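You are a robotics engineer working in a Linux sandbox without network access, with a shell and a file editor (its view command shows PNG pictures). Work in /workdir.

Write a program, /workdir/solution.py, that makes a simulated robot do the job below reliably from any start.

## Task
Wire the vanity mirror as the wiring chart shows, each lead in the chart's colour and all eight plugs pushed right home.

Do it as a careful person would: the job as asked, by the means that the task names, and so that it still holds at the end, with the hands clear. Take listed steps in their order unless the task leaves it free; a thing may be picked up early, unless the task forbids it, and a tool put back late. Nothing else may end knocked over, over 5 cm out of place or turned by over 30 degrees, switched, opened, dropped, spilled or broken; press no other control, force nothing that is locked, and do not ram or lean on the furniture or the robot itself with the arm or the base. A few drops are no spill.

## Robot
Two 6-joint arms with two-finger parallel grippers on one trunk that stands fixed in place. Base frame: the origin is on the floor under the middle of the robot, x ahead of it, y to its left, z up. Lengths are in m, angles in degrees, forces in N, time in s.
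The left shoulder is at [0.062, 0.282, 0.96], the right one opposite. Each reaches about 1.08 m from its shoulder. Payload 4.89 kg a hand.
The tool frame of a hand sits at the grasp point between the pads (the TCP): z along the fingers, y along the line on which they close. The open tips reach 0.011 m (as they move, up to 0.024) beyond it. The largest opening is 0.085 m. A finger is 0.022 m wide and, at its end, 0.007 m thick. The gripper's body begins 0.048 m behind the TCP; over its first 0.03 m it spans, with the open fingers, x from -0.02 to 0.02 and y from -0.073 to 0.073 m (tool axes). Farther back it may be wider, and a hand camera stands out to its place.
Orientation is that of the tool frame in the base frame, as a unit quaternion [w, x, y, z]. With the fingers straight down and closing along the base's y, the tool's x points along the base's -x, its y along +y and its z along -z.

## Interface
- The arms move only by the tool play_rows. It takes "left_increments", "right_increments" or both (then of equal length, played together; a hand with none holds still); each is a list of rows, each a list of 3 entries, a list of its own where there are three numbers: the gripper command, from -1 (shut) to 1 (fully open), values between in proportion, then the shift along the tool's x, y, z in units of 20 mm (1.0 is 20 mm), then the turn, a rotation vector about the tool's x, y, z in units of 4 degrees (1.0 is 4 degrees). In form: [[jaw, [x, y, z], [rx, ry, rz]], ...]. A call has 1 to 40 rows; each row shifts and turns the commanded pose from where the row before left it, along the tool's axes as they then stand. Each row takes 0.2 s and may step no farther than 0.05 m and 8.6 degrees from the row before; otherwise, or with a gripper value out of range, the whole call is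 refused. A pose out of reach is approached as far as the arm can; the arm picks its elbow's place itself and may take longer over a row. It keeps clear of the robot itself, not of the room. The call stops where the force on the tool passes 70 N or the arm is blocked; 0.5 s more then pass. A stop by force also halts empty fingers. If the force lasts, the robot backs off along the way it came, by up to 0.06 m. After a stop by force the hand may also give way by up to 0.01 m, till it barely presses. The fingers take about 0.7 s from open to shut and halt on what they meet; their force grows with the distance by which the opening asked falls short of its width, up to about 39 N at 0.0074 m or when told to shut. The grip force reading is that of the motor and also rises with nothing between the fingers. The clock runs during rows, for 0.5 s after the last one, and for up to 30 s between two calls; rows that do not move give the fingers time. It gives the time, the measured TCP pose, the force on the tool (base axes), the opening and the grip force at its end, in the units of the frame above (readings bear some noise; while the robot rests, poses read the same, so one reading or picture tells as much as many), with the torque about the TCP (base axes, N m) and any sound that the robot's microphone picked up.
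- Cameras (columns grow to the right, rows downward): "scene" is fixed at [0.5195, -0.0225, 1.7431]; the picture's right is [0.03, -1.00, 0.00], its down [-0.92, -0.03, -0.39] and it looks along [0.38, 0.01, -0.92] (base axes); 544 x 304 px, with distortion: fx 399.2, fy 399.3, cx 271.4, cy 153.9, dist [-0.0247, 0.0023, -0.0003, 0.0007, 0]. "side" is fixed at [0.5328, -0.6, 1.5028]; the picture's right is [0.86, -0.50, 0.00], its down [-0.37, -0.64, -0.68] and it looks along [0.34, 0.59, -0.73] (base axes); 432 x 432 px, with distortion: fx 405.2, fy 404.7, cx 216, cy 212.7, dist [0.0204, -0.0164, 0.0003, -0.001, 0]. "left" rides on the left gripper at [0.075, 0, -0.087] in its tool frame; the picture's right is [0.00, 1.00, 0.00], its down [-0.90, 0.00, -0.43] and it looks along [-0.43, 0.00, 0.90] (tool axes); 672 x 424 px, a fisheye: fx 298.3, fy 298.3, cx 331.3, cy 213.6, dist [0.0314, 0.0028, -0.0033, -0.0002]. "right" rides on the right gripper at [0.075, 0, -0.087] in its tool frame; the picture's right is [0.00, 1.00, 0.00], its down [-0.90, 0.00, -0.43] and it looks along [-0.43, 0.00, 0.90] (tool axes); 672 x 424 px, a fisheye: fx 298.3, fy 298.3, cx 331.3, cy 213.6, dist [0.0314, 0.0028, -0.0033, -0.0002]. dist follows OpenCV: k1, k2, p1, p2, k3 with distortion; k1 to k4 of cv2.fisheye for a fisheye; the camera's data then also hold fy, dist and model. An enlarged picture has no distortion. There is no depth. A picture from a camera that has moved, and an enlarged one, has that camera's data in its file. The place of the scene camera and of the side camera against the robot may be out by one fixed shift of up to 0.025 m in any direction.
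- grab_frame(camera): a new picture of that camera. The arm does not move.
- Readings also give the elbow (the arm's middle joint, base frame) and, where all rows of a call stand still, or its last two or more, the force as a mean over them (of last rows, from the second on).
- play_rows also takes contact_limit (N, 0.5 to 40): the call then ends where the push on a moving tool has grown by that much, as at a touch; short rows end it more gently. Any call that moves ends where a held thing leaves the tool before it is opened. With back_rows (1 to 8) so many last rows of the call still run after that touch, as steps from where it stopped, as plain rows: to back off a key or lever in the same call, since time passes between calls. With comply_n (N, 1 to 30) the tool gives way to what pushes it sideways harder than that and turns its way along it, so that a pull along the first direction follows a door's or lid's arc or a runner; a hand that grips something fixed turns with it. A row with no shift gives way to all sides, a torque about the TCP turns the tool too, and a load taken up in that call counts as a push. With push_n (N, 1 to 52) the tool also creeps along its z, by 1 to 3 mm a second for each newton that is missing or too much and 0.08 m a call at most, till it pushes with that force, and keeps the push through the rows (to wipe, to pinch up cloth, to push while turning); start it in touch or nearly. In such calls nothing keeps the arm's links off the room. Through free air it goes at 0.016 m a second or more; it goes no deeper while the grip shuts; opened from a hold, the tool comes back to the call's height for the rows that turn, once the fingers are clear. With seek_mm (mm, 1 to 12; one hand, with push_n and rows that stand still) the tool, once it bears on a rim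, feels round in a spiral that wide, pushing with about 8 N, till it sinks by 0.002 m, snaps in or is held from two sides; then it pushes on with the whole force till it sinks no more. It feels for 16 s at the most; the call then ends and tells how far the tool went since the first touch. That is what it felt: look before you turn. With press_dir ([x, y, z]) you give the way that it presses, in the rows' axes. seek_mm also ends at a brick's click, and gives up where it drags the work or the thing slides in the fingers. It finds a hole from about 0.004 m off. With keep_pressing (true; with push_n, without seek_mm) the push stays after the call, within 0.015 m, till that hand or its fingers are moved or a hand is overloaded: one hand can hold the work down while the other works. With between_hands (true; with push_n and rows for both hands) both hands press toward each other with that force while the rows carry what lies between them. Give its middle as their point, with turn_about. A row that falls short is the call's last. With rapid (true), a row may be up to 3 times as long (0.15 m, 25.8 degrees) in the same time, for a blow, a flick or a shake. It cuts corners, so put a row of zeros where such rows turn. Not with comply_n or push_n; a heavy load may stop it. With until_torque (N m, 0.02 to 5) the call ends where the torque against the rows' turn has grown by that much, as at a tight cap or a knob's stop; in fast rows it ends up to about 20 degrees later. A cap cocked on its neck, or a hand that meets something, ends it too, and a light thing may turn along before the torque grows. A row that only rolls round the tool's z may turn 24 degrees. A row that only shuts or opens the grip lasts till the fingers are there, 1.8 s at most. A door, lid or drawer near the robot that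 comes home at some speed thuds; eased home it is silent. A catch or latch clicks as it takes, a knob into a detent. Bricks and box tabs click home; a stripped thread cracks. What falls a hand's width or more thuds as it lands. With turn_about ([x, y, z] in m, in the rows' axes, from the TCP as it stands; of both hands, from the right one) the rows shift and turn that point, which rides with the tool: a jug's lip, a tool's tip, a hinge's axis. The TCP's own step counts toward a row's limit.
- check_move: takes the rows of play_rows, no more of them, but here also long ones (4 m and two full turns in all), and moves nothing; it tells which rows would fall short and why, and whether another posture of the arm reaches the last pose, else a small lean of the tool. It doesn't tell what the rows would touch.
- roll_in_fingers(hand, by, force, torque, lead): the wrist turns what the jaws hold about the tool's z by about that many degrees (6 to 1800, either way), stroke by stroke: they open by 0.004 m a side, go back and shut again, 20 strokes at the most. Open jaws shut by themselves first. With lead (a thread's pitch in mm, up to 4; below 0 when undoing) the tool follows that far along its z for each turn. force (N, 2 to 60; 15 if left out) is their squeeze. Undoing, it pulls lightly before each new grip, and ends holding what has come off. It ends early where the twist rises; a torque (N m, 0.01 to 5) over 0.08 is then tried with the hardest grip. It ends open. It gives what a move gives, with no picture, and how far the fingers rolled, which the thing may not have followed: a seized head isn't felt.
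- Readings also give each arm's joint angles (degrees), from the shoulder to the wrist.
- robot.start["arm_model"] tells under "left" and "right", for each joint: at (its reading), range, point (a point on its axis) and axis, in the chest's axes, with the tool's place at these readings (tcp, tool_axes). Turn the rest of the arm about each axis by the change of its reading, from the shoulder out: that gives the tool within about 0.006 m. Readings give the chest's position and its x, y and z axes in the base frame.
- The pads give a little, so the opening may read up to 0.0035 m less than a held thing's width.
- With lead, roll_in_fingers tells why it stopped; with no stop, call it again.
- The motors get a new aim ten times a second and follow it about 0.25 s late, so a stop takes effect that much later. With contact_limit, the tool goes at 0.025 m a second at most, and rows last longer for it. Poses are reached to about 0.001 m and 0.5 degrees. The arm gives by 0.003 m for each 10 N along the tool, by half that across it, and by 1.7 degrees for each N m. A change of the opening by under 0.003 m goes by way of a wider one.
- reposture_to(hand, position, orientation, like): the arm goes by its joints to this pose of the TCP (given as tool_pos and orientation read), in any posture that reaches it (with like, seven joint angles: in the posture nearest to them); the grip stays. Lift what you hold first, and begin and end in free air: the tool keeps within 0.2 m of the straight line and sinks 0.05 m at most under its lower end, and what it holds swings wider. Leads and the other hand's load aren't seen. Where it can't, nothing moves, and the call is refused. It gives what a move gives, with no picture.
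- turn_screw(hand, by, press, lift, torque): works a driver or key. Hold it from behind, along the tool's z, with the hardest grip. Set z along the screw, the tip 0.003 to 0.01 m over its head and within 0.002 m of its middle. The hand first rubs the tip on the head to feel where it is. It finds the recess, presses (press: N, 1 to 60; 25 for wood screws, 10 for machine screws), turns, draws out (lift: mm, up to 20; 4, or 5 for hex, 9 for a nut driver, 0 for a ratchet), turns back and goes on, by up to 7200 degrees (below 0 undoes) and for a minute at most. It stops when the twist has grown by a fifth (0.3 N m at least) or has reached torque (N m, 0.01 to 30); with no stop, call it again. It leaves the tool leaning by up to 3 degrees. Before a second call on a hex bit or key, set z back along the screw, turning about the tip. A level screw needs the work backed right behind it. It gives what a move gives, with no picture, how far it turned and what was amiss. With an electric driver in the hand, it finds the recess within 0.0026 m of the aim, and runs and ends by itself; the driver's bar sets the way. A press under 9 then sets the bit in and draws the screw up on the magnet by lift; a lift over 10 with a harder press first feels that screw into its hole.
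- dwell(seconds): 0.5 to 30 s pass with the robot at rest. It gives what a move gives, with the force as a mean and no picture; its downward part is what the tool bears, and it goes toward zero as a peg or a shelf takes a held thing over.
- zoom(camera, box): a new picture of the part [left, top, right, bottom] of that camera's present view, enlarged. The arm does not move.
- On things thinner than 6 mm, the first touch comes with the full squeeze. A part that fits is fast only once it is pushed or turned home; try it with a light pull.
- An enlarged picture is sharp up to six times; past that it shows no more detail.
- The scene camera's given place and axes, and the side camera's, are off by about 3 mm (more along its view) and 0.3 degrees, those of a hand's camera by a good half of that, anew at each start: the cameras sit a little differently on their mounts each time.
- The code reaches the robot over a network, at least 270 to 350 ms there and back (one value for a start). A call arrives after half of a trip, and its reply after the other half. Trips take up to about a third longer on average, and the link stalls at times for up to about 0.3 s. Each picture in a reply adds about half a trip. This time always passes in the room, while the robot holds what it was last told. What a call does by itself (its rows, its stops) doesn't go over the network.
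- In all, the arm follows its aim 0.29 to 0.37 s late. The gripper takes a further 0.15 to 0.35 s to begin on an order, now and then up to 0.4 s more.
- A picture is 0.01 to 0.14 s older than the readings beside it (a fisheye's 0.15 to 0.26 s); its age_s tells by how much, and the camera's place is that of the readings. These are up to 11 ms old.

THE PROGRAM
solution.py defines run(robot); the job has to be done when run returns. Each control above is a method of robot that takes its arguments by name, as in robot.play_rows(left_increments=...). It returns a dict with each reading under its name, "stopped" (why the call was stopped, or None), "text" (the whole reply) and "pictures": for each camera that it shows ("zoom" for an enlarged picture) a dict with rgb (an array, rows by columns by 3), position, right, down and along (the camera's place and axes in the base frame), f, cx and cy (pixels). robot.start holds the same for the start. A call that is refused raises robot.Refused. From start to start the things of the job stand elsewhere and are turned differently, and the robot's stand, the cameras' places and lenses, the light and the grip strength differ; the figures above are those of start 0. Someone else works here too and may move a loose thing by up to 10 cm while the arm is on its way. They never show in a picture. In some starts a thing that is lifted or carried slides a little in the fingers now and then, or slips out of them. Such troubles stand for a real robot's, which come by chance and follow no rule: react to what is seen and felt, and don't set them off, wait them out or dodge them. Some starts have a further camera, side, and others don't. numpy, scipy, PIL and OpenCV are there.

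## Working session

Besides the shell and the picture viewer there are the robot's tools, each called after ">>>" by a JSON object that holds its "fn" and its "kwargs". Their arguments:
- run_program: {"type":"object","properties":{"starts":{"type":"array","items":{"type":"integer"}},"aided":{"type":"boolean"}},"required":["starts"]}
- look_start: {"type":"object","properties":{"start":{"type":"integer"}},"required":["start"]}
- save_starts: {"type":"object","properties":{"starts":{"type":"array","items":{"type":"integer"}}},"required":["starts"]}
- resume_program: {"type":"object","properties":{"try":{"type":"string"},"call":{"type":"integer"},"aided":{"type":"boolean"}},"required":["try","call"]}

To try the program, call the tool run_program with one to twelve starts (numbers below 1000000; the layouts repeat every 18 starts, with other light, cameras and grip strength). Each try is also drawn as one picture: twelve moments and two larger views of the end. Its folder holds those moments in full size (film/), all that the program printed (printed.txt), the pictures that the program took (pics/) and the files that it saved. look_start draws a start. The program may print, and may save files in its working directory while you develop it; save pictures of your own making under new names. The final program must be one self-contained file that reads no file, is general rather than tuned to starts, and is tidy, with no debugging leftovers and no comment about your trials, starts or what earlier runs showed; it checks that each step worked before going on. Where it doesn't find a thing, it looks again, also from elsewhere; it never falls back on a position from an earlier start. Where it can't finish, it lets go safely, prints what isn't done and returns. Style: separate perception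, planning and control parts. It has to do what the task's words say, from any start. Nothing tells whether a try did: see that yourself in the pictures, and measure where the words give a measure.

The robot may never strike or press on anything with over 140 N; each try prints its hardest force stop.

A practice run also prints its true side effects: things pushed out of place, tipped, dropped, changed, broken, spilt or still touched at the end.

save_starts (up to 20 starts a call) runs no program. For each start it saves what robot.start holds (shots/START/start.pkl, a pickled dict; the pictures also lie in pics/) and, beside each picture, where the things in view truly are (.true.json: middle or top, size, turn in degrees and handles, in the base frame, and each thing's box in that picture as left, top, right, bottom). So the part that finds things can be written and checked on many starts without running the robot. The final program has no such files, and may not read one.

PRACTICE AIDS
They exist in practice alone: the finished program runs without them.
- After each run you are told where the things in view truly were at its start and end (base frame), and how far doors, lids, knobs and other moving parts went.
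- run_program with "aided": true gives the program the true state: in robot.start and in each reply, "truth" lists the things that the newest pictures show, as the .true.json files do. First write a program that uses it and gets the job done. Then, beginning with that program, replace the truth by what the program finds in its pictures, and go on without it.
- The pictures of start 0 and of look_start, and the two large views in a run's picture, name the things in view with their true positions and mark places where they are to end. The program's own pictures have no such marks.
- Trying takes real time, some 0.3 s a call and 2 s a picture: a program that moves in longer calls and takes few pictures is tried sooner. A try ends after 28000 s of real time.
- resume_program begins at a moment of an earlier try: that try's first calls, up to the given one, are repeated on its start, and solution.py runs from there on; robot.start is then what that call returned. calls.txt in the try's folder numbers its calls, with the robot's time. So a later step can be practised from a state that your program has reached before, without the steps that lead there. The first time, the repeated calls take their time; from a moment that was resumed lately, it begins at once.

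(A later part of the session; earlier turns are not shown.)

View /workdir/dev/m0.png

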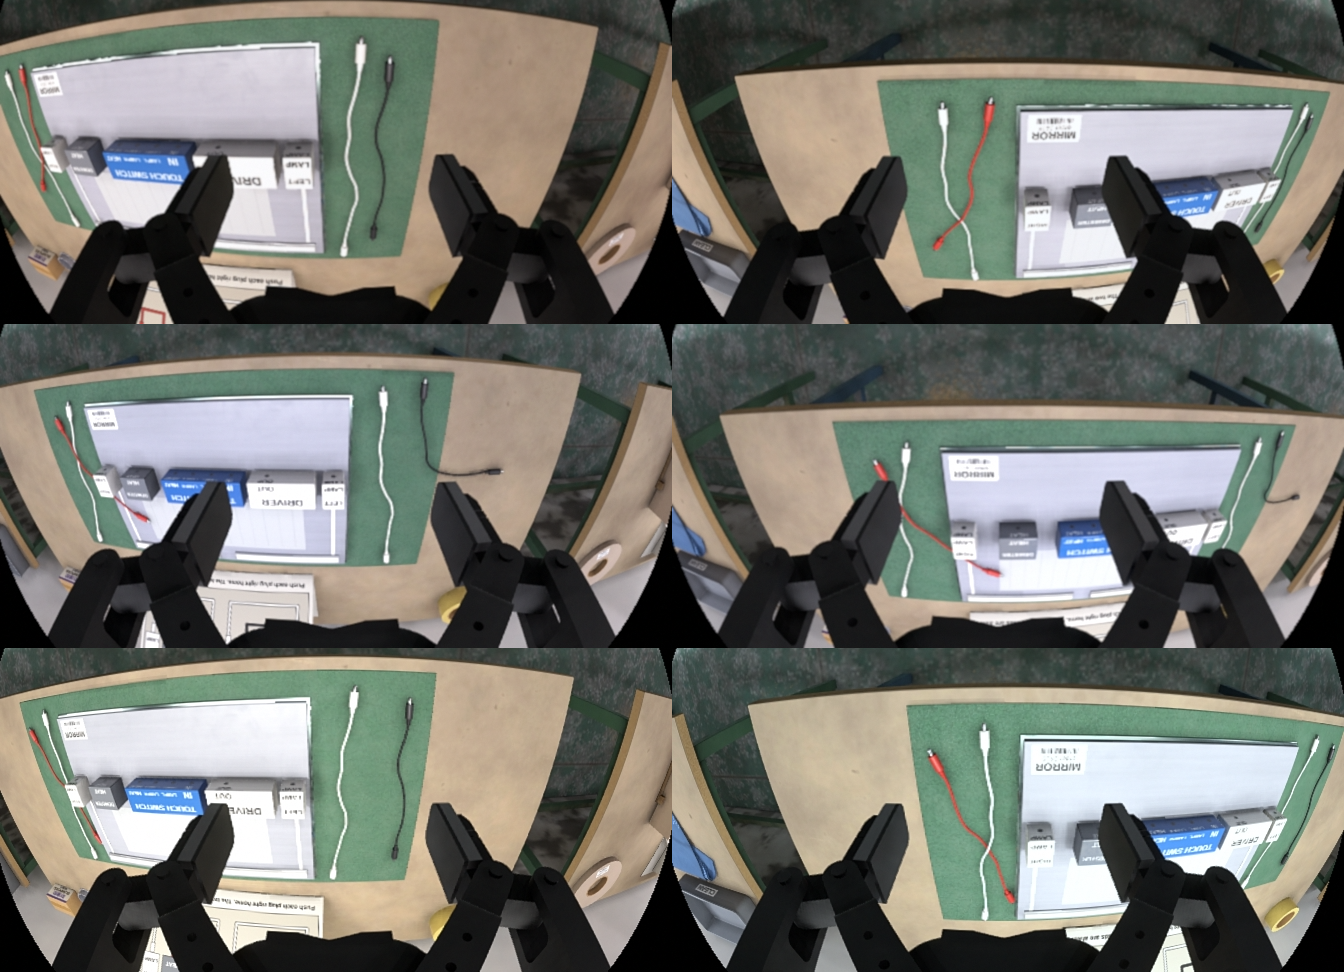

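```bash
cd /workdir; cat > dev/base.py <<'E'
import numpy as np, cv2, pickle, time
from scipy.spatial.transform import Rotation as Rot

def quat_R(q):
    return Rot.from_quat([q[1], q[2], q[3], q[0]]).as_matrix()
DOWN = np.diag([-1.0, 1.0, -1.0])
def tool_R(yaw=0.0, pitch=0.0):
    return Rot.from_euler('z', yaw, degrees=True).as_matrix() @ Rot.from_euler('y', -pitch, degrees=True).as_matrix() @ DOWN

class Arm:
    def __init__(s, robot, side, state):
        s.robot, s.side, s.state = robot, side, state
        s.jaw = 1.0
    @property
    def p(s): return np.array(s.state['last'][s.side + '_tool_pos'])
    @property
    def R(s): return quat_R(s.state['last'][s.side + '_orientation'])
    def rows(s, p0, R0, p1, R1, step=0.04, turn=7.0, jaw=None):
        rv = Rot.from_matrix(R0.T @ R1).as_rotvec()
        n = max(1, int(np.ceil(max(np.linalg.norm(p1 - p0) / step, np.degrees(np.linalg.norm(rv)) / turn))))
        out = []; R = R0
        for i in range(n):
            out.append([s.jaw if jaw is None else jaw, (R.T @ (p1 - p0) / n / 0.02).tolist(), (np.degrees(rv) / n / 4).tolist()])
            R = R @ Rot.from_rotvec(rv / n).as_matrix()
        return out
    def play(s, rows, **kw):
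        for i in range(0, len(rows), 40):
            t=time.time()
            r = s.robot.play_rows(**{s.side + '_increments': rows[i:i + 40]}, **kw)
            s.state['last'] = r
        return r
    def go(s, p, R=None, step=0.04, turn=7.0, **kw):
        R = s.R if R is None else R
        r = s.play(s.rows(s.p, s.R, np.array(p, float), R, step, turn), **kw)
        print(s.side, 'go', np.round(p, 4), '->', s.p, 'ang err %.2f' % np.degrees(Rot.from_matrix(R.T @ s.R).magnitude()), r['stopped'], r[s.side+'_force'], list(r['pictures']), 't', r['time_s'])
        return r
E
cat > dev/e1.py <<'E'
def run(robot):
    st = {'last': robot.start}
    L, Rr = Arm(robot, 'left', st), Arm(robot, 'right', st)
    t=time.time()
    r = Rr.go([0.5, -0.45, 1.1], tool_R())
    print(r['text']); print(time.time()-t)
    r = L.go([0.85, 0.0, 1.05], tool_R(0, 45))
    r = robot.zoom(camera='left', box=[200, 100, 472, 280]); print(r['text'])
    r = L.go([0.70, 0.0, 0.85], tool_R(0, 20))
    r = robot.grab_frame(camera='left'); print(r['text'])
    r = robot.zoom(camera='left', box=[230, 130, 430, 260]); print(r['text'])
    print({k:v for k,v in r['pictures']['zoom'].items() if k!='rgb'}, r['pictures']['zoom']['rgb'].shape)
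    r = L.go([0.76, 0.0, 0.80], tool_R(0, 20))
    r = robot.zoom(camera='left', box=[230, 130, 430, 260]); print(r['text'])
    r = L.go([0.70, 0.29, 0.85], tool_R(0, 0))
    r = L.go([0.688, 0.293, 0.78], tool_R(0, 0))
    r = robot.zoom(camera='left', box=[270, 180, 400, 330]); print(r['text'])
    r = L.go([0.688, 0.293, 0.95], tool_R(0, 0))
    r = L.go([0.86, 0.25, 1.0], tool_R(0, 0))
    print(time.time()-t)
E
cat dev/base.py dev/e1.py > solution.py
```

```text
(no output)
```

>>> {"fn": "run_program", "kwargs": {"starts": [0]}}

```text
start 0: the program ran to its end; ended at 21 s after 13 calls; force stops 0; side effects: none; picture: runs/003_start0/film.png
truly, at the start (base frame, m): black lead middle [0.833, 0.355, 0.746]; black plug middle [0.693, 0.36, 0.749], turned -92.0 degrees; black plug middle [0.974, 0.349, 0.749], turned -92.0 degrees; white lead middle [0.863, 0.285, 0.746]; white plug middle [0.688, 0.293, 0.749], turned -93.0 degrees; white plug middle [1.039, 0.277, 0.749], turned -93.0 degrees; red lead middle [0.843, -0.385, 0.746]; red plug middle [0.703, -0.375, 0.749], turned -94.0 degrees; red plug middle [0.984, -0.395, 0.749], turned -94.0 degrees; white lead middle [0.866, -0.32, 0.746]; white plug middle [0.69, -0.32, 0.749], turned -90.0 degrees; white plug middle [1.041, -0.319, 0.749], turned -90.0 degrees
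truly, at the end (base frame, m): black lead middle [0.833, 0.355, 0.746]; black plug middle [0.693, 0.36, 0.749], turned -92.0 degrees; black plug middle [0.974, 0.349, 0.749], turned -92.0 degrees; white lead middle [0.863, 0.285, 0.746]; white plug middle [0.688, 0.293, 0.749], turned -93.0 degrees; white plug middle [1.039, 0.277, 0.749], turned -93.0 degrees; red lead middle [0.843, -0.385, 0.746]; red plug middle [0.703, -0.375, 0.749], turned -94.0 degrees; red plug middle [0.984, -0.395, 0.749], turned -94.0 degrees; white lead middle [0.866, -0.32, 0.746]; white plug middle [0.69, -0.32, 0.749], turned -90.0 degrees; white plug middle [1.041, -0.319, 0.749], turned -90.0 degrees; vanity mirror back middle [0.865, -0.022, 0.77], turned -90.0 degrees
right go [ 0.5  -0.45  1.1 ] -> [ 0.5024 -0.452   1.1   ] ang err 0.23 None [-0.8, 0.1, -0.3] [] t 2.4
time_s: 2.4
left_tool_pos: [0.6252, 0.2945, 1.0599]
left_orientation: [0.0, 0.0, 1.0, 0.0]
left_force: [0.1, -0.1, -0.3]
left_ft_torque: [-0.01, 0.0, -0.02]
left_opening: 0.0852
left_grasp_force: 0.1
left_joint angles: [-0.9, 10.6, 0.0, 90.5, 101.2, 90.0, -0.9]
left_elbow: [0.1405, 0.4153, 1.3792]
right_tool_pos: [0.5024, -0.452, 1.1]
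right_orientation: [0.0, 0.0, 1.0, 0.002]
right_force: [-0.8, 0.1, -0.3]
right_ft_torque: [0.02, -0.04, 0.0]
right_opening: 0.0852
right_grasp_force: 0.1
right_joint angles: [-21.8, -9.1, 0.0, 104.6, 95.5, 89.8, -21.8]
right_elbow: [0.0016, -0.3885, 1.3808]
right joints allow a turn about the tool's z of: [190.0, -150.0]
chest position: [-0.0002, -0.0003, 0.9601]
chest axes: [[1.0, -0.0001, 0.0], [0.0001, 1.0, 0.0001], [0.0, -0.0001, 1.0]]
1.665511131286621
left go [0.85 0.   1.05] -> [0.8486 0.002  1.0478] ang err 0.14 None [1.0, -0.2, 0.1] [] t 5.5
2.20 times; it has an f, cx and cy of its own
left go [0.7  0.   0.85] -> [ 0.7028 -0.002   0.8555] ang err 0.30 None [-0.1, 0.8, -1.4] [] t 8.5
taken
3.17 times; it has an f, cx and cy of its own
{'position': array([ 0.603 , -0.0017,  0.9121]), 'right': array([ 3.0e-04,  1.0e+00, -2.8e-03]), 'down': array([0.6982, 0.0017, 0.7159]), 'along': array([ 0.7159, -0.0023, -0.6982]), 'f': 944.2, 'cx': 340.7, 'cy': 399.8, 'age_s': 0.237} (672, 672, 3)
left go [0.76 0.   0.8 ] -> [ 7.611e-01 -5.000e-04  7.985e-01] ang err 0.56 None [-0.2, -1.0, 0.0] [] t 11.0
3.17 times; it has an f, cx and cy of its own
left go [0.7  0.29 0.85] -> [0.6966 0.294  0.846 ] ang err 0.58 None [-0.3, 0.1, 0.0] [] t 14.2
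left go [0.688 0.293 0.78 ] -> [0.6874 0.2926 0.7802] ang err 0.26 None [0.5, 0.4, -0.2] [] t 15.7
4.24 times; it has an f, cx and cy of its own
left go [0.688 0.293 0.95 ] -> [0.6909 0.2912 0.9478] ang err 0.73 None [-1.1, 0.1, 0.1] [] t 18.3
left go [0.86 0.25 1.  ] -> [0.8591 0.2476 1.0042] ang err 0.36 None [-0.1, 0.0, -0.1] [] t 20.4
19.229079246520996
```

```bash
cd /workdir; ls -R runs/003_start0; cat runs/003_start0/calls.txt
```

```text
runs/003_start0:
calls.txt
film
film.png
pics
printed.txt
solution.py

runs/003_start0/film:
00_0s.png
01_0s.png
02_6s.png
03_6s.png
04_6s.png
05_11s.png
06_11s.png
07_19s.png
08_19s.png
09_19s.png
10_21s.png
11_21s.png

runs/003_start0/pics:
000_left.json
000_left.png
000_right.json
000_right.png
000_scene.json
000_scene.png
000_side.json
000_side.png
004_zoom.json
004_zoom.png
006_left.json
006_left.png
007_zoom.json
007_zoom.png
010_zoom.json
010_zoom.png
013_zoom.json
013_zoom.png
1 2.4 s play_rows
2 5.5 s play_rows
3 5.9 s zoom
4 8.5 s play_rows
5 8.9 s grab_frame
6 9.4 s zoom
7 11.0 s play_rows
8 11.4 s zoom
9 14.2 s play_rows
10 15.7 s play_rows
11 16.1 s zoom
12 18.3 s play_rows
13 20.4 s play_rows
```

View /workdir/runs/003_start0/film.png

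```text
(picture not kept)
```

```bash
cd /workdir; python3 - <<'E'
import cv2, numpy as np
a=[cv2.imread(f'runs/003_start0/pics/{n}_zoom.png')[::-1,::-1] for n in ('004','007','010','013')]
cv2.imwrite('dev/m0.png',np.vstack([np.hstack(a[:2]),np.hstack(a[2:])]))
E
```

```text
(no output)
```

View /workdir/dev/m0.png

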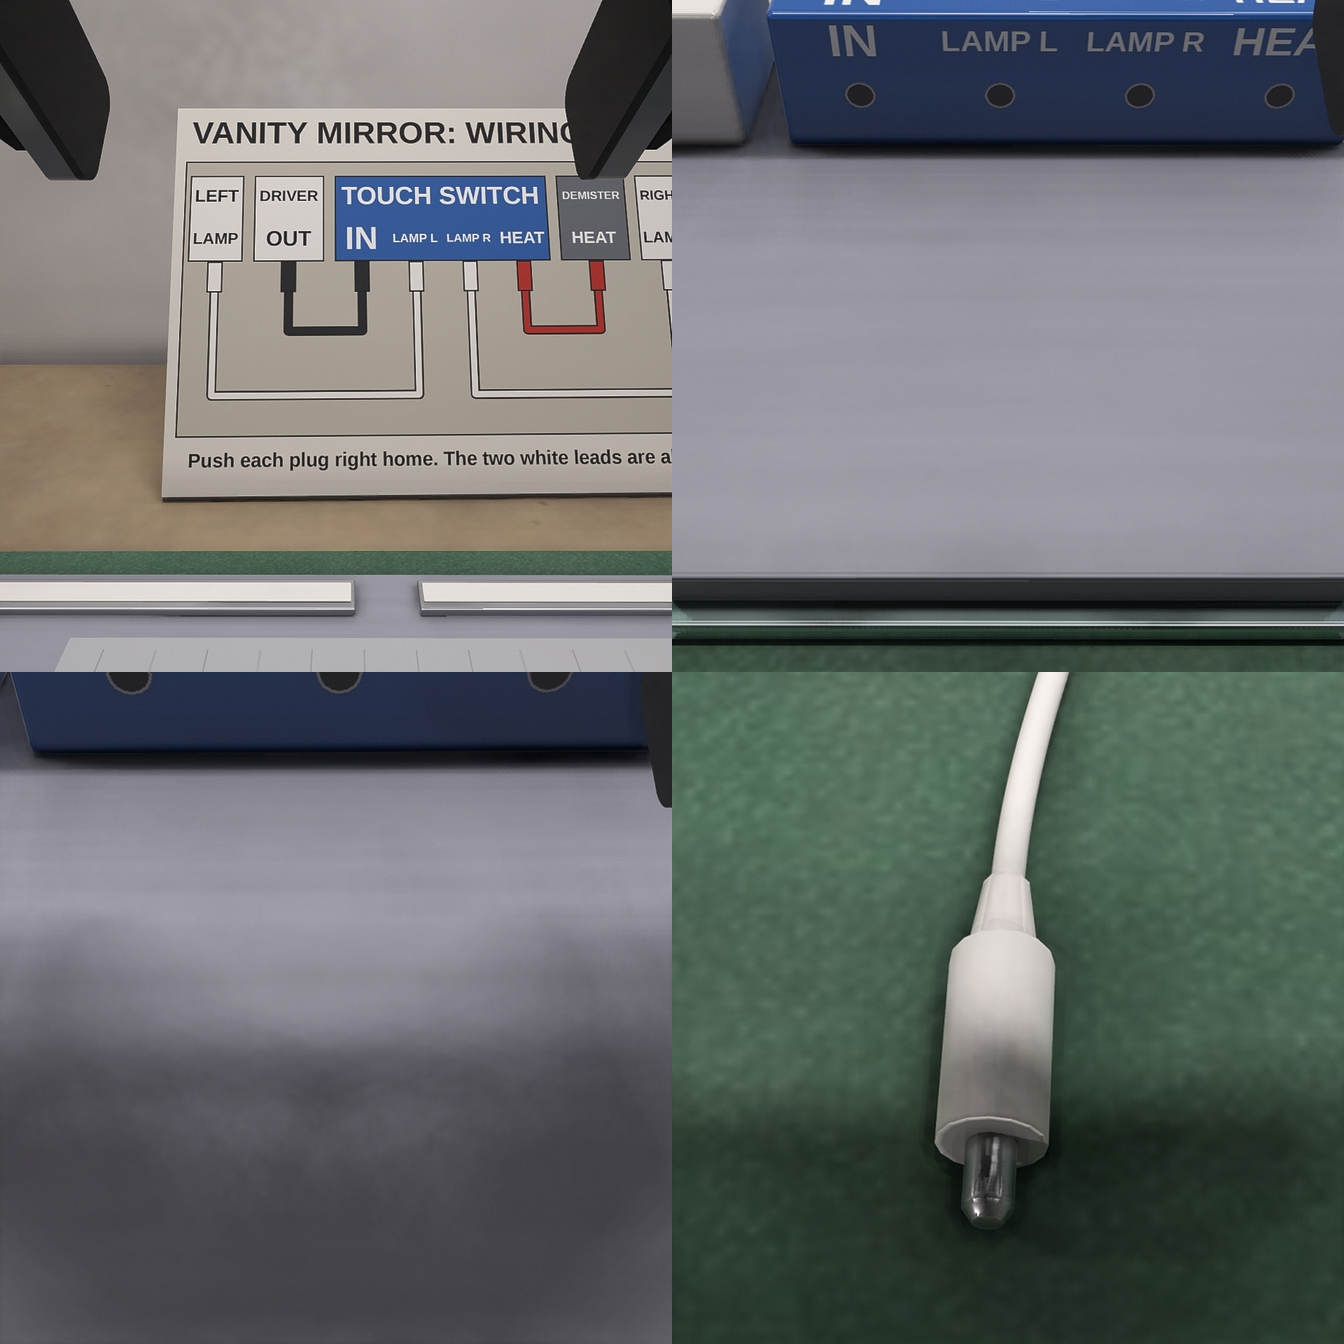

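View /workdir/runs/003_start0/pics/006_left.png

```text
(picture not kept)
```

```bash
cd /workdir; cat > dev/base.py <<'E'
import numpy as np, cv2, pickle, time
from scipy.spatial.transform import Rotation as Rot
np.set_printoptions(precision=4, suppress=True, linewidth=200)
def quat_R(q):
    return Rot.from_quat([q[1], q[2], q[3], q[0]]).as_matrix()
DOWN = np.diag([-1.0, 1.0, -1.0])
def tool_R(yaw=0.0, pitch=0.0):
    return Rot.from_euler('z', yaw, degrees=True).as_matrix() @ Rot.from_euler('y', -pitch, degrees=True).as_matrix() @ DOWN

class Arm:
    def __init__(s, robot, side, state):
        s.robot, s.side, s.state = robot, side, state
        s.jaw = 1.0
        s.cp, s.cR = s.p, s.R
    @property
    def p(s): return np.array(s.state['last'][s.side + '_tool_pos'])
    @property
    def R(s): return quat_R(s.state['last'][s.side + '_orientation'])
    def rows(s, p0, R0, p1, R1, step=0.04, turn=7.0, jaw=None):
        rv = Rot.from_matrix(R0.T @ R1).as_rotvec()
        n = max(1, int(np.ceil(max(np.linalg.norm(p1 - p0) / step, np.degrees(np.linalg.norm(rv)) / turn))))
        out = []; R = R0
        for i in range(n):
            out.append([s.jaw if jaw is None else jaw, (R.T @ (p1 - p0) / n / 0.02).tolist(), (np.degrees(rv) / n / 4).tolist()])
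            R = R @ Rot.from_rotvec(rv / n).as_matrix()
        return out
    def still(s,n): return [[s.jaw,[0,0,0],[0,0,0]]]*n
    def play(s, rows, **kw):
        for i in range(0, len(rows), 40):
            r = s.robot.play_rows(**{s.side + '_increments': rows[i:i + 40]}, **kw)
            s.state['last'] = r
        return r
    def rep(s,tag=''):
        r=s.state['last']
        print(s.side, tag, 'cmd', s.cp, 'err mm', np.round((s.p-s.cp)*1000,1), 'ang', np.round(np.degrees(Rot.from_matrix(s.R @ s.cR.T).as_rotvec()),2), r['stopped'], r[s.side+'_force'], r[s.side+'_opening'], 't', r['time_s'])
    def go(s, p, R=None, step=0.04, turn=7.0, n=0, **kw):
        R = s.cR if R is None else R
        p=np.array(p,float)
        r = s.play(s.rows(s.cp, s.cR, p, R, step, turn)+s.still(n), **kw)
        s.cp, s.cR = p, R
        s.rep('go')
        return r
    def wait(s,t=1):
        s.state['last']=s.robot.dwell(seconds=t); s.rep('wait')
E
cat > dev/e2.py <<'E'
def run(robot):
    st = {'last': robot.start}
    L, Rr = Arm(robot, 'left', st), Arm(robot, 'right', st)
    Rr.go([0.5, -0.45, 1.1], tool_R()); Rr.wait()
    L.go([0.70, 0.0, 0.95], tool_R(0, 0)); L.wait(); L.wait()
    L.go([0.78, 0.15, 0.82], tool_R(0, 20)); L.wait(0.5)
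    robot.zoom(camera='left', box=[230, 170, 430, 370])
    for y in (0.10,0.0,-0.1,-0.2):
        L.go([0.78, y, 0.82], tool_R(0, 20),n=3)
        robot.zoom(camera='left', box=[200, 130, 460, 390])
        L.go([0.80, y, 0.81], tool_R(0, 0),n=3)
        robot.zoom(camera='left', box=[200, 160, 460, 420])
    for d in ([0.001,0,0],[0.001,0,0],[0,0.001,0],[0,0.001,0],[0,0,0.001],[0,0,0.001],[0,-0.0005,0],[0,-0.0005,0],[0,-0.0005,0],[0,0,-0.0005],[0,0,-0.0005]):
        L.go(L.cp+d)
    L.go([0.80, 0.1, 0.9], tool_R(0, 0))
    L.go([0.688, 0.293, 0.85], tool_R(90, 0),n=3)
    L.go([0.688, 0.293, 0.78], tool_R(90, 0),n=3)
    robot.zoom(camera='left', box=[275, 190, 387, 302])
    L.go([0.688, 0.293, 0.95], tool_R(0, 0))
    for x in (0.95,1.0,1.05,1.1,1.15):
      for pitch in (0,20,40):
        rows=L.rows(L.cp,L.cR,np.array([x,0.25,0.75]),tool_R(0,pitch))
        r=robot.check_move(left_increments=rows); print(x,pitch,r['text'][:300]); 
    print({k:v for k,v in r.items() if k!='pictures'})
E
cat dev/base.py dev/e2.py > solution.py
```

```text
(no output)
```

>>> {"fn": "run_program", "kwargs": {"starts": [0]}}

```text
start 0: the program ran to its end; ended at 69 s after 55 calls; force stops 0; side effects: none; picture: runs/004_start0/film.png
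truly, at the start (base frame, m): black lead middle [0.833, 0.355, 0.746]; black plug middle [0.693, 0.36, 0.749], turned -92.0 degrees; black plug middle [0.974, 0.349, 0.749], turned -92.0 degrees; white lead middle [0.863, 0.285, 0.746]; white plug middle [0.688, 0.293, 0.749], turned -93.0 degrees; white plug middle [1.039, 0.277, 0.749], turned -93.0 degrees; red lead middle [0.843, -0.385, 0.746]; red plug middle [0.703, -0.375, 0.749], turned -94.0 degrees; red plug middle [0.984, -0.395, 0.749], turned -94.0 degrees; white lead middle [0.866, -0.32, 0.746]; white plug middle [0.69, -0.32, 0.749], turned -90.0 degrees; white plug middle [1.041, -0.319, 0.749], turned -90.0 degrees
truly, at the end (base frame, m): black lead middle [0.833, 0.355, 0.746]; black plug middle [0.693, 0.36, 0.749], turned -92.0 degrees; black plug middle [0.974, 0.349, 0.749], turned -92.0 degrees; white lead middle [0.863, 0.285, 0.746]; white plug middle [0.688, 0.293, 0.749], turned -93.0 degrees; white plug middle [1.039, 0.277, 0.749], turned -93.0 degrees; red lead middle [0.843, -0.385, 0.746]; red plug middle [0.703, -0.375, 0.749], turned -94.0 degrees; red plug middle [0.984, -0.395, 0.749], turned -94.0 degrees; white lead middle [0.866, -0.32, 0.746]; white plug middle [0.69, -0.32, 0.749], turned -90.0 degrees; white plug middle [1.041, -0.319, 0.749], turned -90.0 degrees; vanity mirror back middle [0.865, -0.022, 0.77], turned -90.0 degrees
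  3.5   4.6] ang [ -0.34 -10.33  -0.11] None [0.8, 0.2, 0.1] 0.0852 t 49.2
left go cmd [ 0.802  -0.1995  0.811 ] err mm [-12.4   3.4   3.9] ang [ -0.34 -10.21  -0.11] None [-0.6, 0.3, -0.1] 0.0852 t 50.4
left go cmd [0.8 0.1 0.9] err mm [-30.6   2.1   1.4] ang [ -0.46 -10.33  -0.11] None [-0.1, -0.1, -0.6] 0.0852 t 53.2
left go cmd [0.688 0.293 0.85 ] err mm [-16.    2.1 -17.8] ang [ -0.16 -10.55   0.  ] None [0.2, 0.4, -0.2] 0.0852 t 57.4
left go cmd [0.688 0.293 0.78 ] err mm [ -4.8   2.5 -13.9] ang [ -0.24 -10.15   0.  ] None [-0.7, 0.2, 0.4] 0.0852 t 59.4
left go cmd [0.688 0.293 0.95 ] err mm [-35.7   4.3 -18.7] ang [ -0.34 -10.55   0.  ] None [-0.4, 0.3, -0.4] 0.0852 t 63.5
0.95 0 every row is in reach
0.95 20 every row is in reach
0.95 40 every row is in reach
1.0 0 every row is in reach
1.0 20 every row is in reach
1.0 40 every row is in reach
1.05 0 left hand would fall short: row 11 (row 11: joint 3 at its end (1 is at the shoulder); short by 0.036 m and 0.0 degrees; no clear posture reaches the last pose from here; it does with the tool turned by [0.0, -30.0, 0.0] degrees about the base axes)
1.05 20 every row is in reach
1.05 40 every row is in reach
1.1 0 left hand would fall short: row 10, 11, 12 (row 10: joint 3 at its end (1 is at the shoulder); short by 0.01 m and 0.0 degrees; no clear posture reaches the last pose from here)
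1.1 20 left hand would fall short: row 12 (row 12: joint 3 at its end (1 is at the shoulder); short by 0.016 m and 1.0 degrees; no clear posture reaches the last pose from here)
1.1 40 every row is in reach
1.15 0 left hand would fall short: row 10, 11, 12, 13 (row 10: joint 3 at its end (1 is at the shoulder); short by 0.021 m and 0.0 degrees; no clear posture reaches the last pose from here)
1.15 20 left hand would fall short: row 12, 13 (row 12: joint 3 at its end (1 is at the shoulder); short by 0.034 m and 1.0 degrees; no clear posture reaches the last pose from here)
1.15 40 left hand would fall short: row 13 (row 13: joint 3 at its end (1 is at the shoulder); short by 0.027 m and 2.0 degrees; no clear posture reaches the last pose from here)
{'stopped': None, 'text': 'left hand would fall short: row 13 (row 13: joint 3 at its end (1 is at the shoulder); short by 0.027 m and 2.0 degrees; no clear posture reaches the last pose from here)', 'left hand would fall short': 'row 13 (row 13: joint 3 at its end (1 is at the shoulder); short by 0.027 m and 2.0 degrees; no clear posture reaches the last pose from here)'}
```

```bash
cd /workdir; head -30 runs/004_start0/printed.txt
```

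```text
right go cmd [ 0.5  -0.45  1.1 ] err mm [ 1.7 -2.2 -0.5] ang [0.23 0.   0.  ] None [-0.8, 0.1, -0.3] 0.0852 t 2.3
right wait cmd [ 0.5  -0.45  1.1 ] err mm [ 1.8 -2.  -0.5] ang [ 0.    0.   -0.11] None [-1.0, -1.1, 0.1] 0.0852 t 4.2
left go cmd [0.7  0.   0.95] err mm [ 0.5  0.6 -1.8] ang [0.11 0.   0.  ] None [0.1, -0.5, -0.4] 0.0852 t 7.0
left wait cmd [0.7  0.   0.95] err mm [ 0.4  0.9 -1.8] ang [0. 0. 0.] None [-1.3, -0.2, 0.3] 0.0852 t 8.9
left wait cmd [0.7  0.   0.95] err mm [ 0.4  0.9 -1.8] ang [0. 0. 0.] None [-0.2, -0.4, -1.0] 0.0852 t 10.8
left go cmd [0.78 0.15 0.82] err mm [ 1.1 -2.1  2.7] ang [ 0.02  0.3  -0.11] None [-0.2, -0.5, 1.3] 0.0852 t 13.1
left wait cmd [0.78 0.15 0.82] err mm [ 1.3 -1.8  2.5] ang [ 0.02  0.08 -0.11] None [-0.9, -0.1, 1.1] 0.0852 t 14.5
left go cmd [0.78 0.1  0.82] err mm [ 1.6 -1.3  1.4] ang [ 0.02  0.08 -0.11] None [-0.1, -0.9, 0.4] 0.0852 t 17.1
left go cmd [0.8  0.1  0.81] err mm [ 0.2 -0.5 -0.3] ang [ 0.11  0.11 -0.23] None [0.9, 0.6, -0.1] 0.0852 t 19.8
left go cmd [0.78 0.   0.82] err mm [0.3 0.9 1.2] ang [ 0.04 -0.04 -0.23] None [-0.1, 0.0, 0.2] 0.0852 t 22.5
left go cmd [0.8  0.   0.81] err mm [ 1.2 -0.2  0.3] ang [ 0.23  0.   -0.11] None [-0.1, 0.4, 0.7] 0.0852 t 25.3
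left go cmd [ 0.78 -0.1   0.82] err mm [2.1 2.3 0.3] ang [-0.09 -0.04 -0.13] None [-0.6, 0.7, 0.2] 0.0852 t 28.1
left go cmd [ 0.8  -0.1   0.81] err mm [0.  2.1 1.3] ang [ 0.    0.   -0.11] None [0.1, -0.3, 0.4] 0.0852 t 30.9
left go cmd [ 0.78 -0.2   0.82] err mm [-0.4  0.4  1.2] ang [-0.23 -0.04 -0.04] None [0.8, 1.2, 0.1] 0.0852 t 33.8
left go cmd [ 0.8  -0.2   0.81] err mm [-11.6   1.8   5.6] ang [ -0.46 -10.33  -0.11] None [0.0, 0.5, 0.6] 0.0852 t 35.8
left go cmd [ 0.801 -0.2    0.81 ] err mm [-11.7   3.    5.2] ang [ -0.34 -10.33  -0.11] None [0.4, 0.1, 0.0] 0.0852 t 37.5
left go cmd [ 0.802 -0.2    0.81 ] err mm [-12.7   3.    5.1] ang [ -0.34 -10.33  -0.11] None [-0.5, -0.9, -0.5] 0.0852 t 38.9
left go cmd [ 0.802 -0.199  0.81 ] err mm [-12.4   3.    5.1] ang [ -0.23 -10.21  -0.11] None [0.0, 0.0, -0.1] 0.0852 t 40.1
left go cmd [ 0.802 -0.198  0.81 ] err mm [-11.7   2.1   5. ] ang [ -0.34 -10.33  -0.11] None [0.4, 0.3, 0.0] 0.0852 t 41.4
left go cmd [ 0.802 -0.198  0.811] err mm [-12.8   2.    5.2] ang [ -0.23 -10.21  -0.11] None [0.9, -0.2, 0.5] 0.0852 t 42.7
left go cmd [ 0.802 -0.198  0.812] err mm [-12.5   2.    5.1] ang [ -0.34 -10.21  -0.11] None [0.0, 0.3, -1.0] 0.0852 t 43.9
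left go cmd [ 0.802  -0.1985  0.812 ] err mm [-13.4   3.3   4.7] ang [ -0.23 -10.21  -0.11] None [0.1, -1.0, 0.1] 0.0852 t 45.2
left go cmd [ 0.802 -0.199  0.812] err mm [-12.2   2.8   5.1] ang [ -0.34 -10.33  -0.11] None [0.7, -0.3, 0.3] 0.0852 t 46.5
left go cmd [ 0.802  -0.1995  0.812 ] err mm [-12.2   3.4   5.1] ang [ -0.34 -10.33  -0.11] None [-0.9, -1.0, 0.1] 0.0852 t 47.9
left go cmd [ 0.802  -0.1995  0.8115] err mm [-12.4   3.5   4.6] ang [ -0.34 -10.33  -0.11] None [0.8, 0.2, 0.1] 0.0852 t 49.2
left go cmd [ 0.802  -0.1995  0.811 ] err mm [-12.4   3.4   3.9] ang [ -0.34 -10.21  -0.11] None [-0.6, 0.3, -0.1] 0.0852 t 50.4
left go cmd [0.8 0.1 0.9] err mm [-30.6   2.1   1.4] ang [ -0.46 -10.33  -0.11] None [-0.1, -0.1, -0.6] 0.0852 t 53.2
left go cmd [0.688 0.293 0.85 ] err mm [-16.    2.1 -17.8] ang [ -0.16 -10.55   0.  ] None [0.2, 0.4, -0.2] 0.0852 t 57.4
left go cmd [0.688 0.293 0.78 ] err mm [ -4.8   2.5 -13.9] ang [ -0.24 -10.15   0.  ] None [-0.7, 0.2, 0.4] 0.0852 t 59.4
left go cmd [0.688 0.293 0.95 ] err mm [-35.7   4.3 -18.7] ang [ -0.34 -10.55   0.  ] None [-0.4, 0.3, -0.4] 0.0852 t 63.5
```

```bash
cd /workdir; cat > dev/cam.py <<'E'
import numpy as np, cv2, json, glob
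np.set_printoptions(precision=4, suppress=True, linewidth=200)
def load(path):
    d=json.load(open(path.replace('.png','.json')))
    d['rgb']=cv2.imread(path)[...,::-1].copy()
    for k in ('position','right','down','along'): d[k]=np.array(d[k])
    return d
def axes(c): return np.stack([c['right'],c['down'],c['along']])
def project(c,P):
    q=(np.asarray(P,float)-c['position'])@axes(c).T
    fy=c.get('fy',c['f'])
    if c.get('model')=='fisheye':
        r=np.hypot(q[...,0],q[...,1]); th=np.arctan2(r,q[...,2]); k=c['dist']
        td=th*(1+k[0]*th**2+k[1]*th**4+k[2]*th**6+k[3]*th**8); s=td/np.maximum(r,1e-9)
        return np.stack([c['f']*q[...,0]*s+c['cx'],fy*q[...,1]*s+c['cy']],-1)
    x,y=q[...,0]/q[...,2],q[...,1]/q[...,2]
    if c.get('model')=='radial':
        k1,k2,p1,p2,k3=c['dist']; r2=x*x+y*y; g=1+k1*r2+k2*r2**2+k3*r2**3
        x,y=x*g+2*p1*x*y+p2*(r2+2*x*x),y*g+p1*(r2+2*y*y)+2*p2*x*y
    return np.stack([c['f']*x+c['cx'],fy*y+c['cy']],-1)
def ray(c,uv):
    d=np.array([(uv[0]-c['cx'])/c['f'],(uv[1]-c['cy'])/c['f'],1.0])@axes(c)
    return d/np.linalg.norm(d)
def tri(obs):
    A=np.zeros((3,3));b=np.zeros(3)
    for c,uv in obs:
        d=ray(c,uv);M=np.eye(3)-np.outer(d,d);A+=M;b+=M@c['position']
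    P=np.linalg.solve(A,b)
    return P,[np.linalg.norm(np.cross(P-c['position'],ray(c,uv)))*1000 for c,uv in obs]
def warp(c,o,u,v,nu,nv,res):
    U,V=np.meshgrid(np.arange(nu)*res,np.arange(nv)*res)
    P=np.array(o)+U[...,None]*np.array(u)+V[...,None]*np.array(v)
    m=project(c,P).astype(np.float32)
    return cv2.remap(c['rgb'],m[...,0],m[...,1],cv2.INTER_LINEAR)
def sheet(ims,cols,path,scale=1.0):
    ims=[cv2.resize(np.ascontiguousarray(i),None,fx=scale,fy=scale,interpolation=cv2.INTER_AREA) if scale!=1 else i for i in ims]
    h=max(i.shape[0] for i in ims);w=max(i.shape[1] for i in ims)
    rows=(len(ims)+cols-1)//cols
    out=np.zeros((rows*h,cols*w,3),np.uint8)
    for k,i in enumerate(ims):
        if i.ndim==2: i=np.dstack([i]*3)
        out[k//cols*h:k//cols*h+i.shape[0],k%cols*w:k%cols*w+i.shape[1]]=i
    cv2.imwrite(path,out[...,::-1])
E
cd dev; python3 - <<'E'
from cam import *
fs=sorted(glob.glob('../runs/004_start0/pics/*zoom.png'))
cs=[load(f) for f in fs]
for f,c in zip(fs,cs): print(f[-12:],c['position'],c['f'],c['cx'],c['cy'])
sheet([c['rgb'][::-1,::-1] for c in cs],4,'m0.png',0.5)
E
```

```text
010_zoom.png [0.6811 0.1492 0.8801] 883.8 340.6 140.0
012_zoom.png [0.6815 0.0991 0.879 ] 642.5 339.7 205.6
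015_zoom.png [0.7257 0.1    0.8979] 610.7 339.8 127.7
017_zoom.png [0.6801 0.0015 0.8781] 642.5 339.7 205.6
020_zoom.png [ 0.7261 -0.0001  0.8982] 610.7 339.8 127.7
022_zoom.png [ 0.6818 -0.0973  0.8774] 642.5 339.7 205.6
025_zoom.png [ 0.7251 -0.0974  0.8997] 610.7 339.8 127.7
027_zoom.png [ 0.6792 -0.1989  0.8783] 642.5 339.7 205.6
029_zoom.png [ 0.699  -0.1971  0.8883] 610.7 339.8 127.7
049_zoom.png [0.6682 0.2209 0.8535] 1722.9 337.7 139.6
```

View /workdir/dev/m0.png

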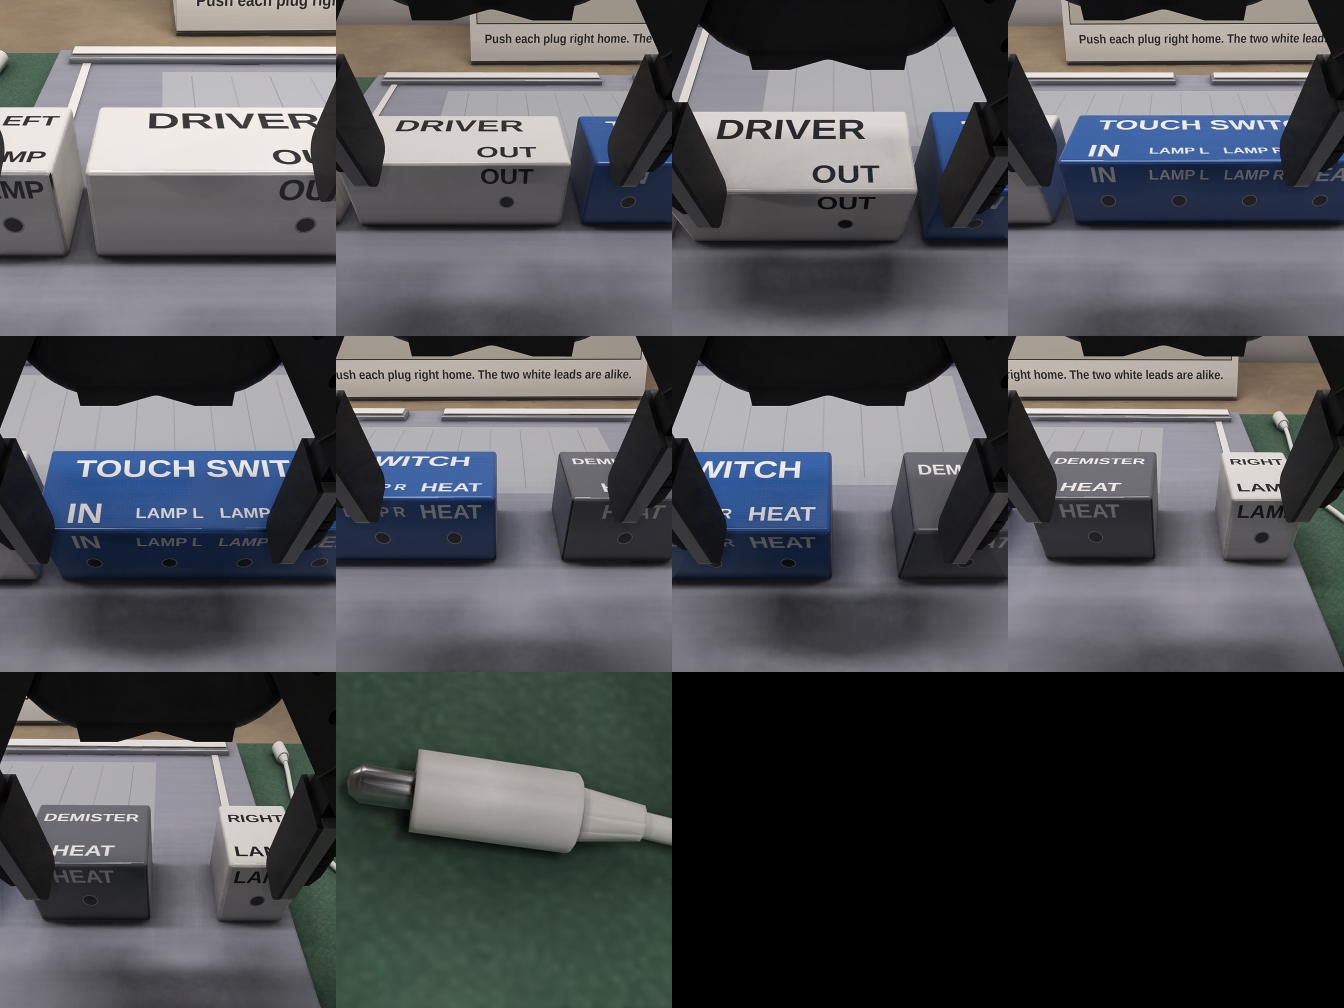

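```bash
cd /workdir/dev; python3 - <<'E'
from cam import *
fs=sorted(glob.glob('../runs/004_start0/pics/*zoom.png'))
cs=[load(f) for f in fs]
def o(k,x,y):
    x-=k%4*336;y-=k//4*336
    return cs[k],(671-(2*x+0.5),671-(2*y+0.5))
S={'OUT':[o(0,305,225),o(1,506.5,202),o(2,845,223.5)],'IN':[o(1,628,202),o(3,1108.5,200.5),o(4,94,562.5)],
'L':[o(3,1179,200.5),o(4,169,562.5)],'R':[o(3,1250,200.5),o(4,244,562.5),o(5,383,538)],'H':[o(3,1320,200.5),o(5,454,538),o(6,787.5,562.5)],
'D':[o(5,625,538),o(7,1095,537),o(8,90,900)],'RL':[o(7,1261,537),o(8,257,900.5)]}
for k,v in S.items(): print(k,*tri(v))
P=tri(S['OUT'])[0]
c,uv=o(0,13,225); d=ray(c,uv); print('LL',c['position']+d*(P[0]-c['position'][0])/d[0])
ims=[warp(c,[P[0],0.26,0.81],[0,-1,0],[0,0,-1],1400,150,0.0004) for c in cs[:9]]
a=warp(cs[9],[0.655,0.31,0.749],[1,0,0],[0,-1,0],700,300,0.0001)
for x in range(0,700,50): a[:8,x]=(255,0,0)
for y in range(0,300,50): a[y,:8]=(255,0,0)
comp=np.zeros_like(ims[0])
for k in (0,1,5,3,7):
    m=(ims[k].sum(2)>0)&(comp.sum(2)==0); comp[m]=ims[k][m]
sheet([np.vstack([ims[0],ims[3],ims[7]]),a],1,'m0.png')
E
```

```text
OUT [0.8103 0.096  0.7739] [np.float64(0.07396606066316788), np.float64(0.05931288954152783), np.float64(0.05907008464608327)]
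IN [0.8089 0.0342 0.7749] [np.float64(0.11982599967612705), np.float64(0.23548287227296863), np.float64(0.16838323313592726)]
L [ 0.8096 -0.0018  0.774 ] [np.float64(0.03697207927235894), np.float64(0.03697207927235735)]
R [ 0.8087 -0.038   0.7746] [np.float64(0.2019114706263802), np.float64(0.2653347393603234), np.float64(0.24569122188492107)]
H [ 0.8084 -0.0737  0.775 ] [np.float64(0.190957491168017), np.float64(0.2281185665132048), np.float64(0.4027895610250036)]
D [ 0.8074 -0.1598  0.7752] [np.float64(0.27834675093778405), np.float64(0.2387319891217768), np.float64(0.04921862245464635)]
RL [ 0.8066 -0.2442  0.776 ] [np.float64(0.13136288094903267), np.float64(0.13136288094899387)]
LL [0.8103 0.2061 0.7737]
```

View /workdir/dev/m0.png

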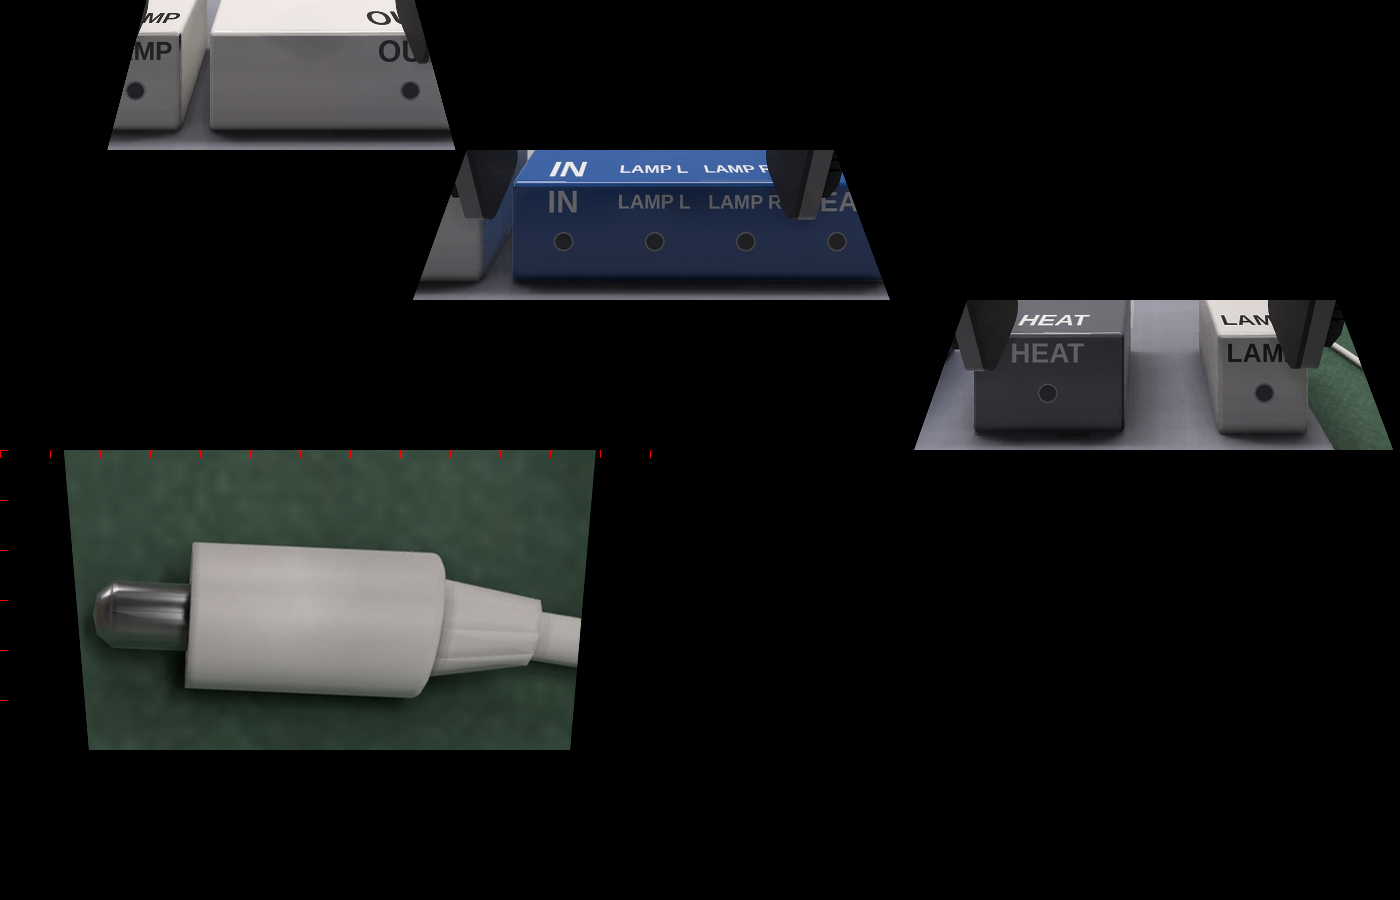

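```bash
cd /workdir; cat > dev/base.py <<'E'
import numpy as np, cv2, pickle, time
from scipy.spatial.transform import Rotation as Rot
np.set_printoptions(precision=4, suppress=True, linewidth=200)
def quat_R(q):
    return Rot.from_quat([q[1], q[2], q[3], q[0]]).as_matrix()
DOWN = np.diag([-1.0, 1.0, -1.0])
def tool_R(yaw=0.0, pitch=0.0):
    return Rot.from_euler('z', yaw, degrees=True).as_matrix() @ Rot.from_euler('y', -pitch, degrees=True).as_matrix() @ DOWN
def jaw_for(w): return w/0.085*2-1
class Arm:
    def __init__(s, robot, side, state):
        s.robot, s.side, s.state = robot, side, state
        s.jaw = 1.0
    @property
    def p(s): return np.array(s.state['last'][s.side + '_tool_pos'])
    @property
    def R(s): return quat_R(s.state['last'][s.side + '_orientation'])
    def rows(s, p0, R0, p1, R1, step=0.04, turn=7.0, jaw=None):
        rv = Rot.from_matrix(R0.T @ R1).as_rotvec()
        n = max(1, int(np.ceil(max(np.linalg.norm(p1 - p0) / step, np.degrees(np.linalg.norm(rv)) / turn))))
        out = []; R = R0
        for i in range(n):
            out.append([s.jaw if jaw is None else jaw, (R.T @ (p1 - p0) / n / 0.02).tolist(), (np.degrees(rv) / n / 4).tolist()])
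            R = R @ Rot.from_rotvec(rv / n).as_matrix()
        return out
    def still(s,n): return [[s.jaw,[0,0,0],[0,0,0]]]*n
    def play(s, rows, **kw):
        for i in range(0, len(rows), 40):
            r = s.robot.play_rows(**{s.side + '_increments': rows[i:i + 40]}, **kw)
            s.state['last'] = r
        return r
    def rep(s,tag='',p=None,R=None):
        r=s.state['last']
        e='' if p is None else f'err {np.round((s.p-p)*1000,1)} {np.round(np.degrees(Rot.from_matrix(s.R @ R.T).as_rotvec()),1)}'
        print(s.side, tag, s.p, e, r['stopped'], 'F',r[s.side+'_force'], 'open',r[s.side+'_opening'], r[s.side+'_grasp_force'],'j7',r[s.side+'_joint angles'][6], 't', r['time_s'], {k:v for k,v in r.items() if k not in s.robot.start and 'joints allow' not in k})
    def go(s, p, R=None, step=0.04, turn=7.0, n=0, fix=0, **kw):
        R = s.R if R is None else R
        p=np.array(p,float)
        r = s.play(s.rows(s.p, s.R, p, R, step, turn)+s.still(n), **kw)
        for k in range(fix):
            if np.linalg.norm(s.p-p)<0.0005: break
            r = s.play(s.rows(s.p, s.R, p, R, step, turn)+s.still(1), **kw)
        s.rep('go',p,R)
        return r
    def grip(s,j):
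        s.jaw=j; s.play(s.still(1)); s.play(s.still(2)); s.rep('grip')
    def wait(s,t=1):
        s.state['last']=s.robot.dwell(seconds=t); s.rep('wait')
def truth(r,name):
    for t in r.get('truth',[]):
        if name in t['name']: print('   ',t['name'],t['centre'],t.get('yaw'),t.get('tilt'))
E
cat > dev/e3.py <<'E'
def run(robot):
    st = {'last': robot.start}
    L, Rr = Arm(robot, 'left', st), Arm(robot, 'right', st)
    def shot():
        r=robot.zoom(camera='side', box=[60, 80, 300, 320]); truth(r,'black plug')
    Rr.go([0.5, -0.45, 1.1], tool_R())
    L.jaw=jaw_for(0.035)
    L.go([0.693, 0.36, 0.92], tool_R(-90, 0))
    L.go([0.693, 0.36, 0.82], tool_R(-167, 10))
    R=tool_R(-167,10)
    g=np.array([0.695,0.36,0.749])-R[:,2]*0.0185+np.array([0,0,0.002])
    L.go(g+[0,0,0.02], R, fix=2)
    robot.zoom(camera='left', box=[231, 200, 431, 400])
    L.go(g, R, step=0.005, fix=2)
    robot.zoom(camera='left', box=[231, 200, 431, 400])
    L.grip(-1)
    robot.zoom(camera='left', box=[275, 220, 387, 332])
    L.go(g+[0,0,0.06], R, step=0.01)
    robot.zoom(camera='left', box=[275, 220, 387, 332]); robot.grab_frame(camera='left')
    shot()
    L.go([0.69,0.25,0.83], tool_R(-90,10), step=0.02); shot()
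    L.go([0.71,0.08,0.83], tool_R(-60,10), step=0.02); shot()
    L.go([0.75,0.033,0.80], tool_R(0,10), step=0.02); shot()
    L.go([0.77,0.033,0.791], tool_R(0,10), step=0.02, fix=2); shot()
    robot.zoom(camera='left', box=[275, 220, 387, 332]); robot.grab_frame(camera='left')
E
cat dev/base.py dev/e3.py > solution.py
```

```text
(no output)
```

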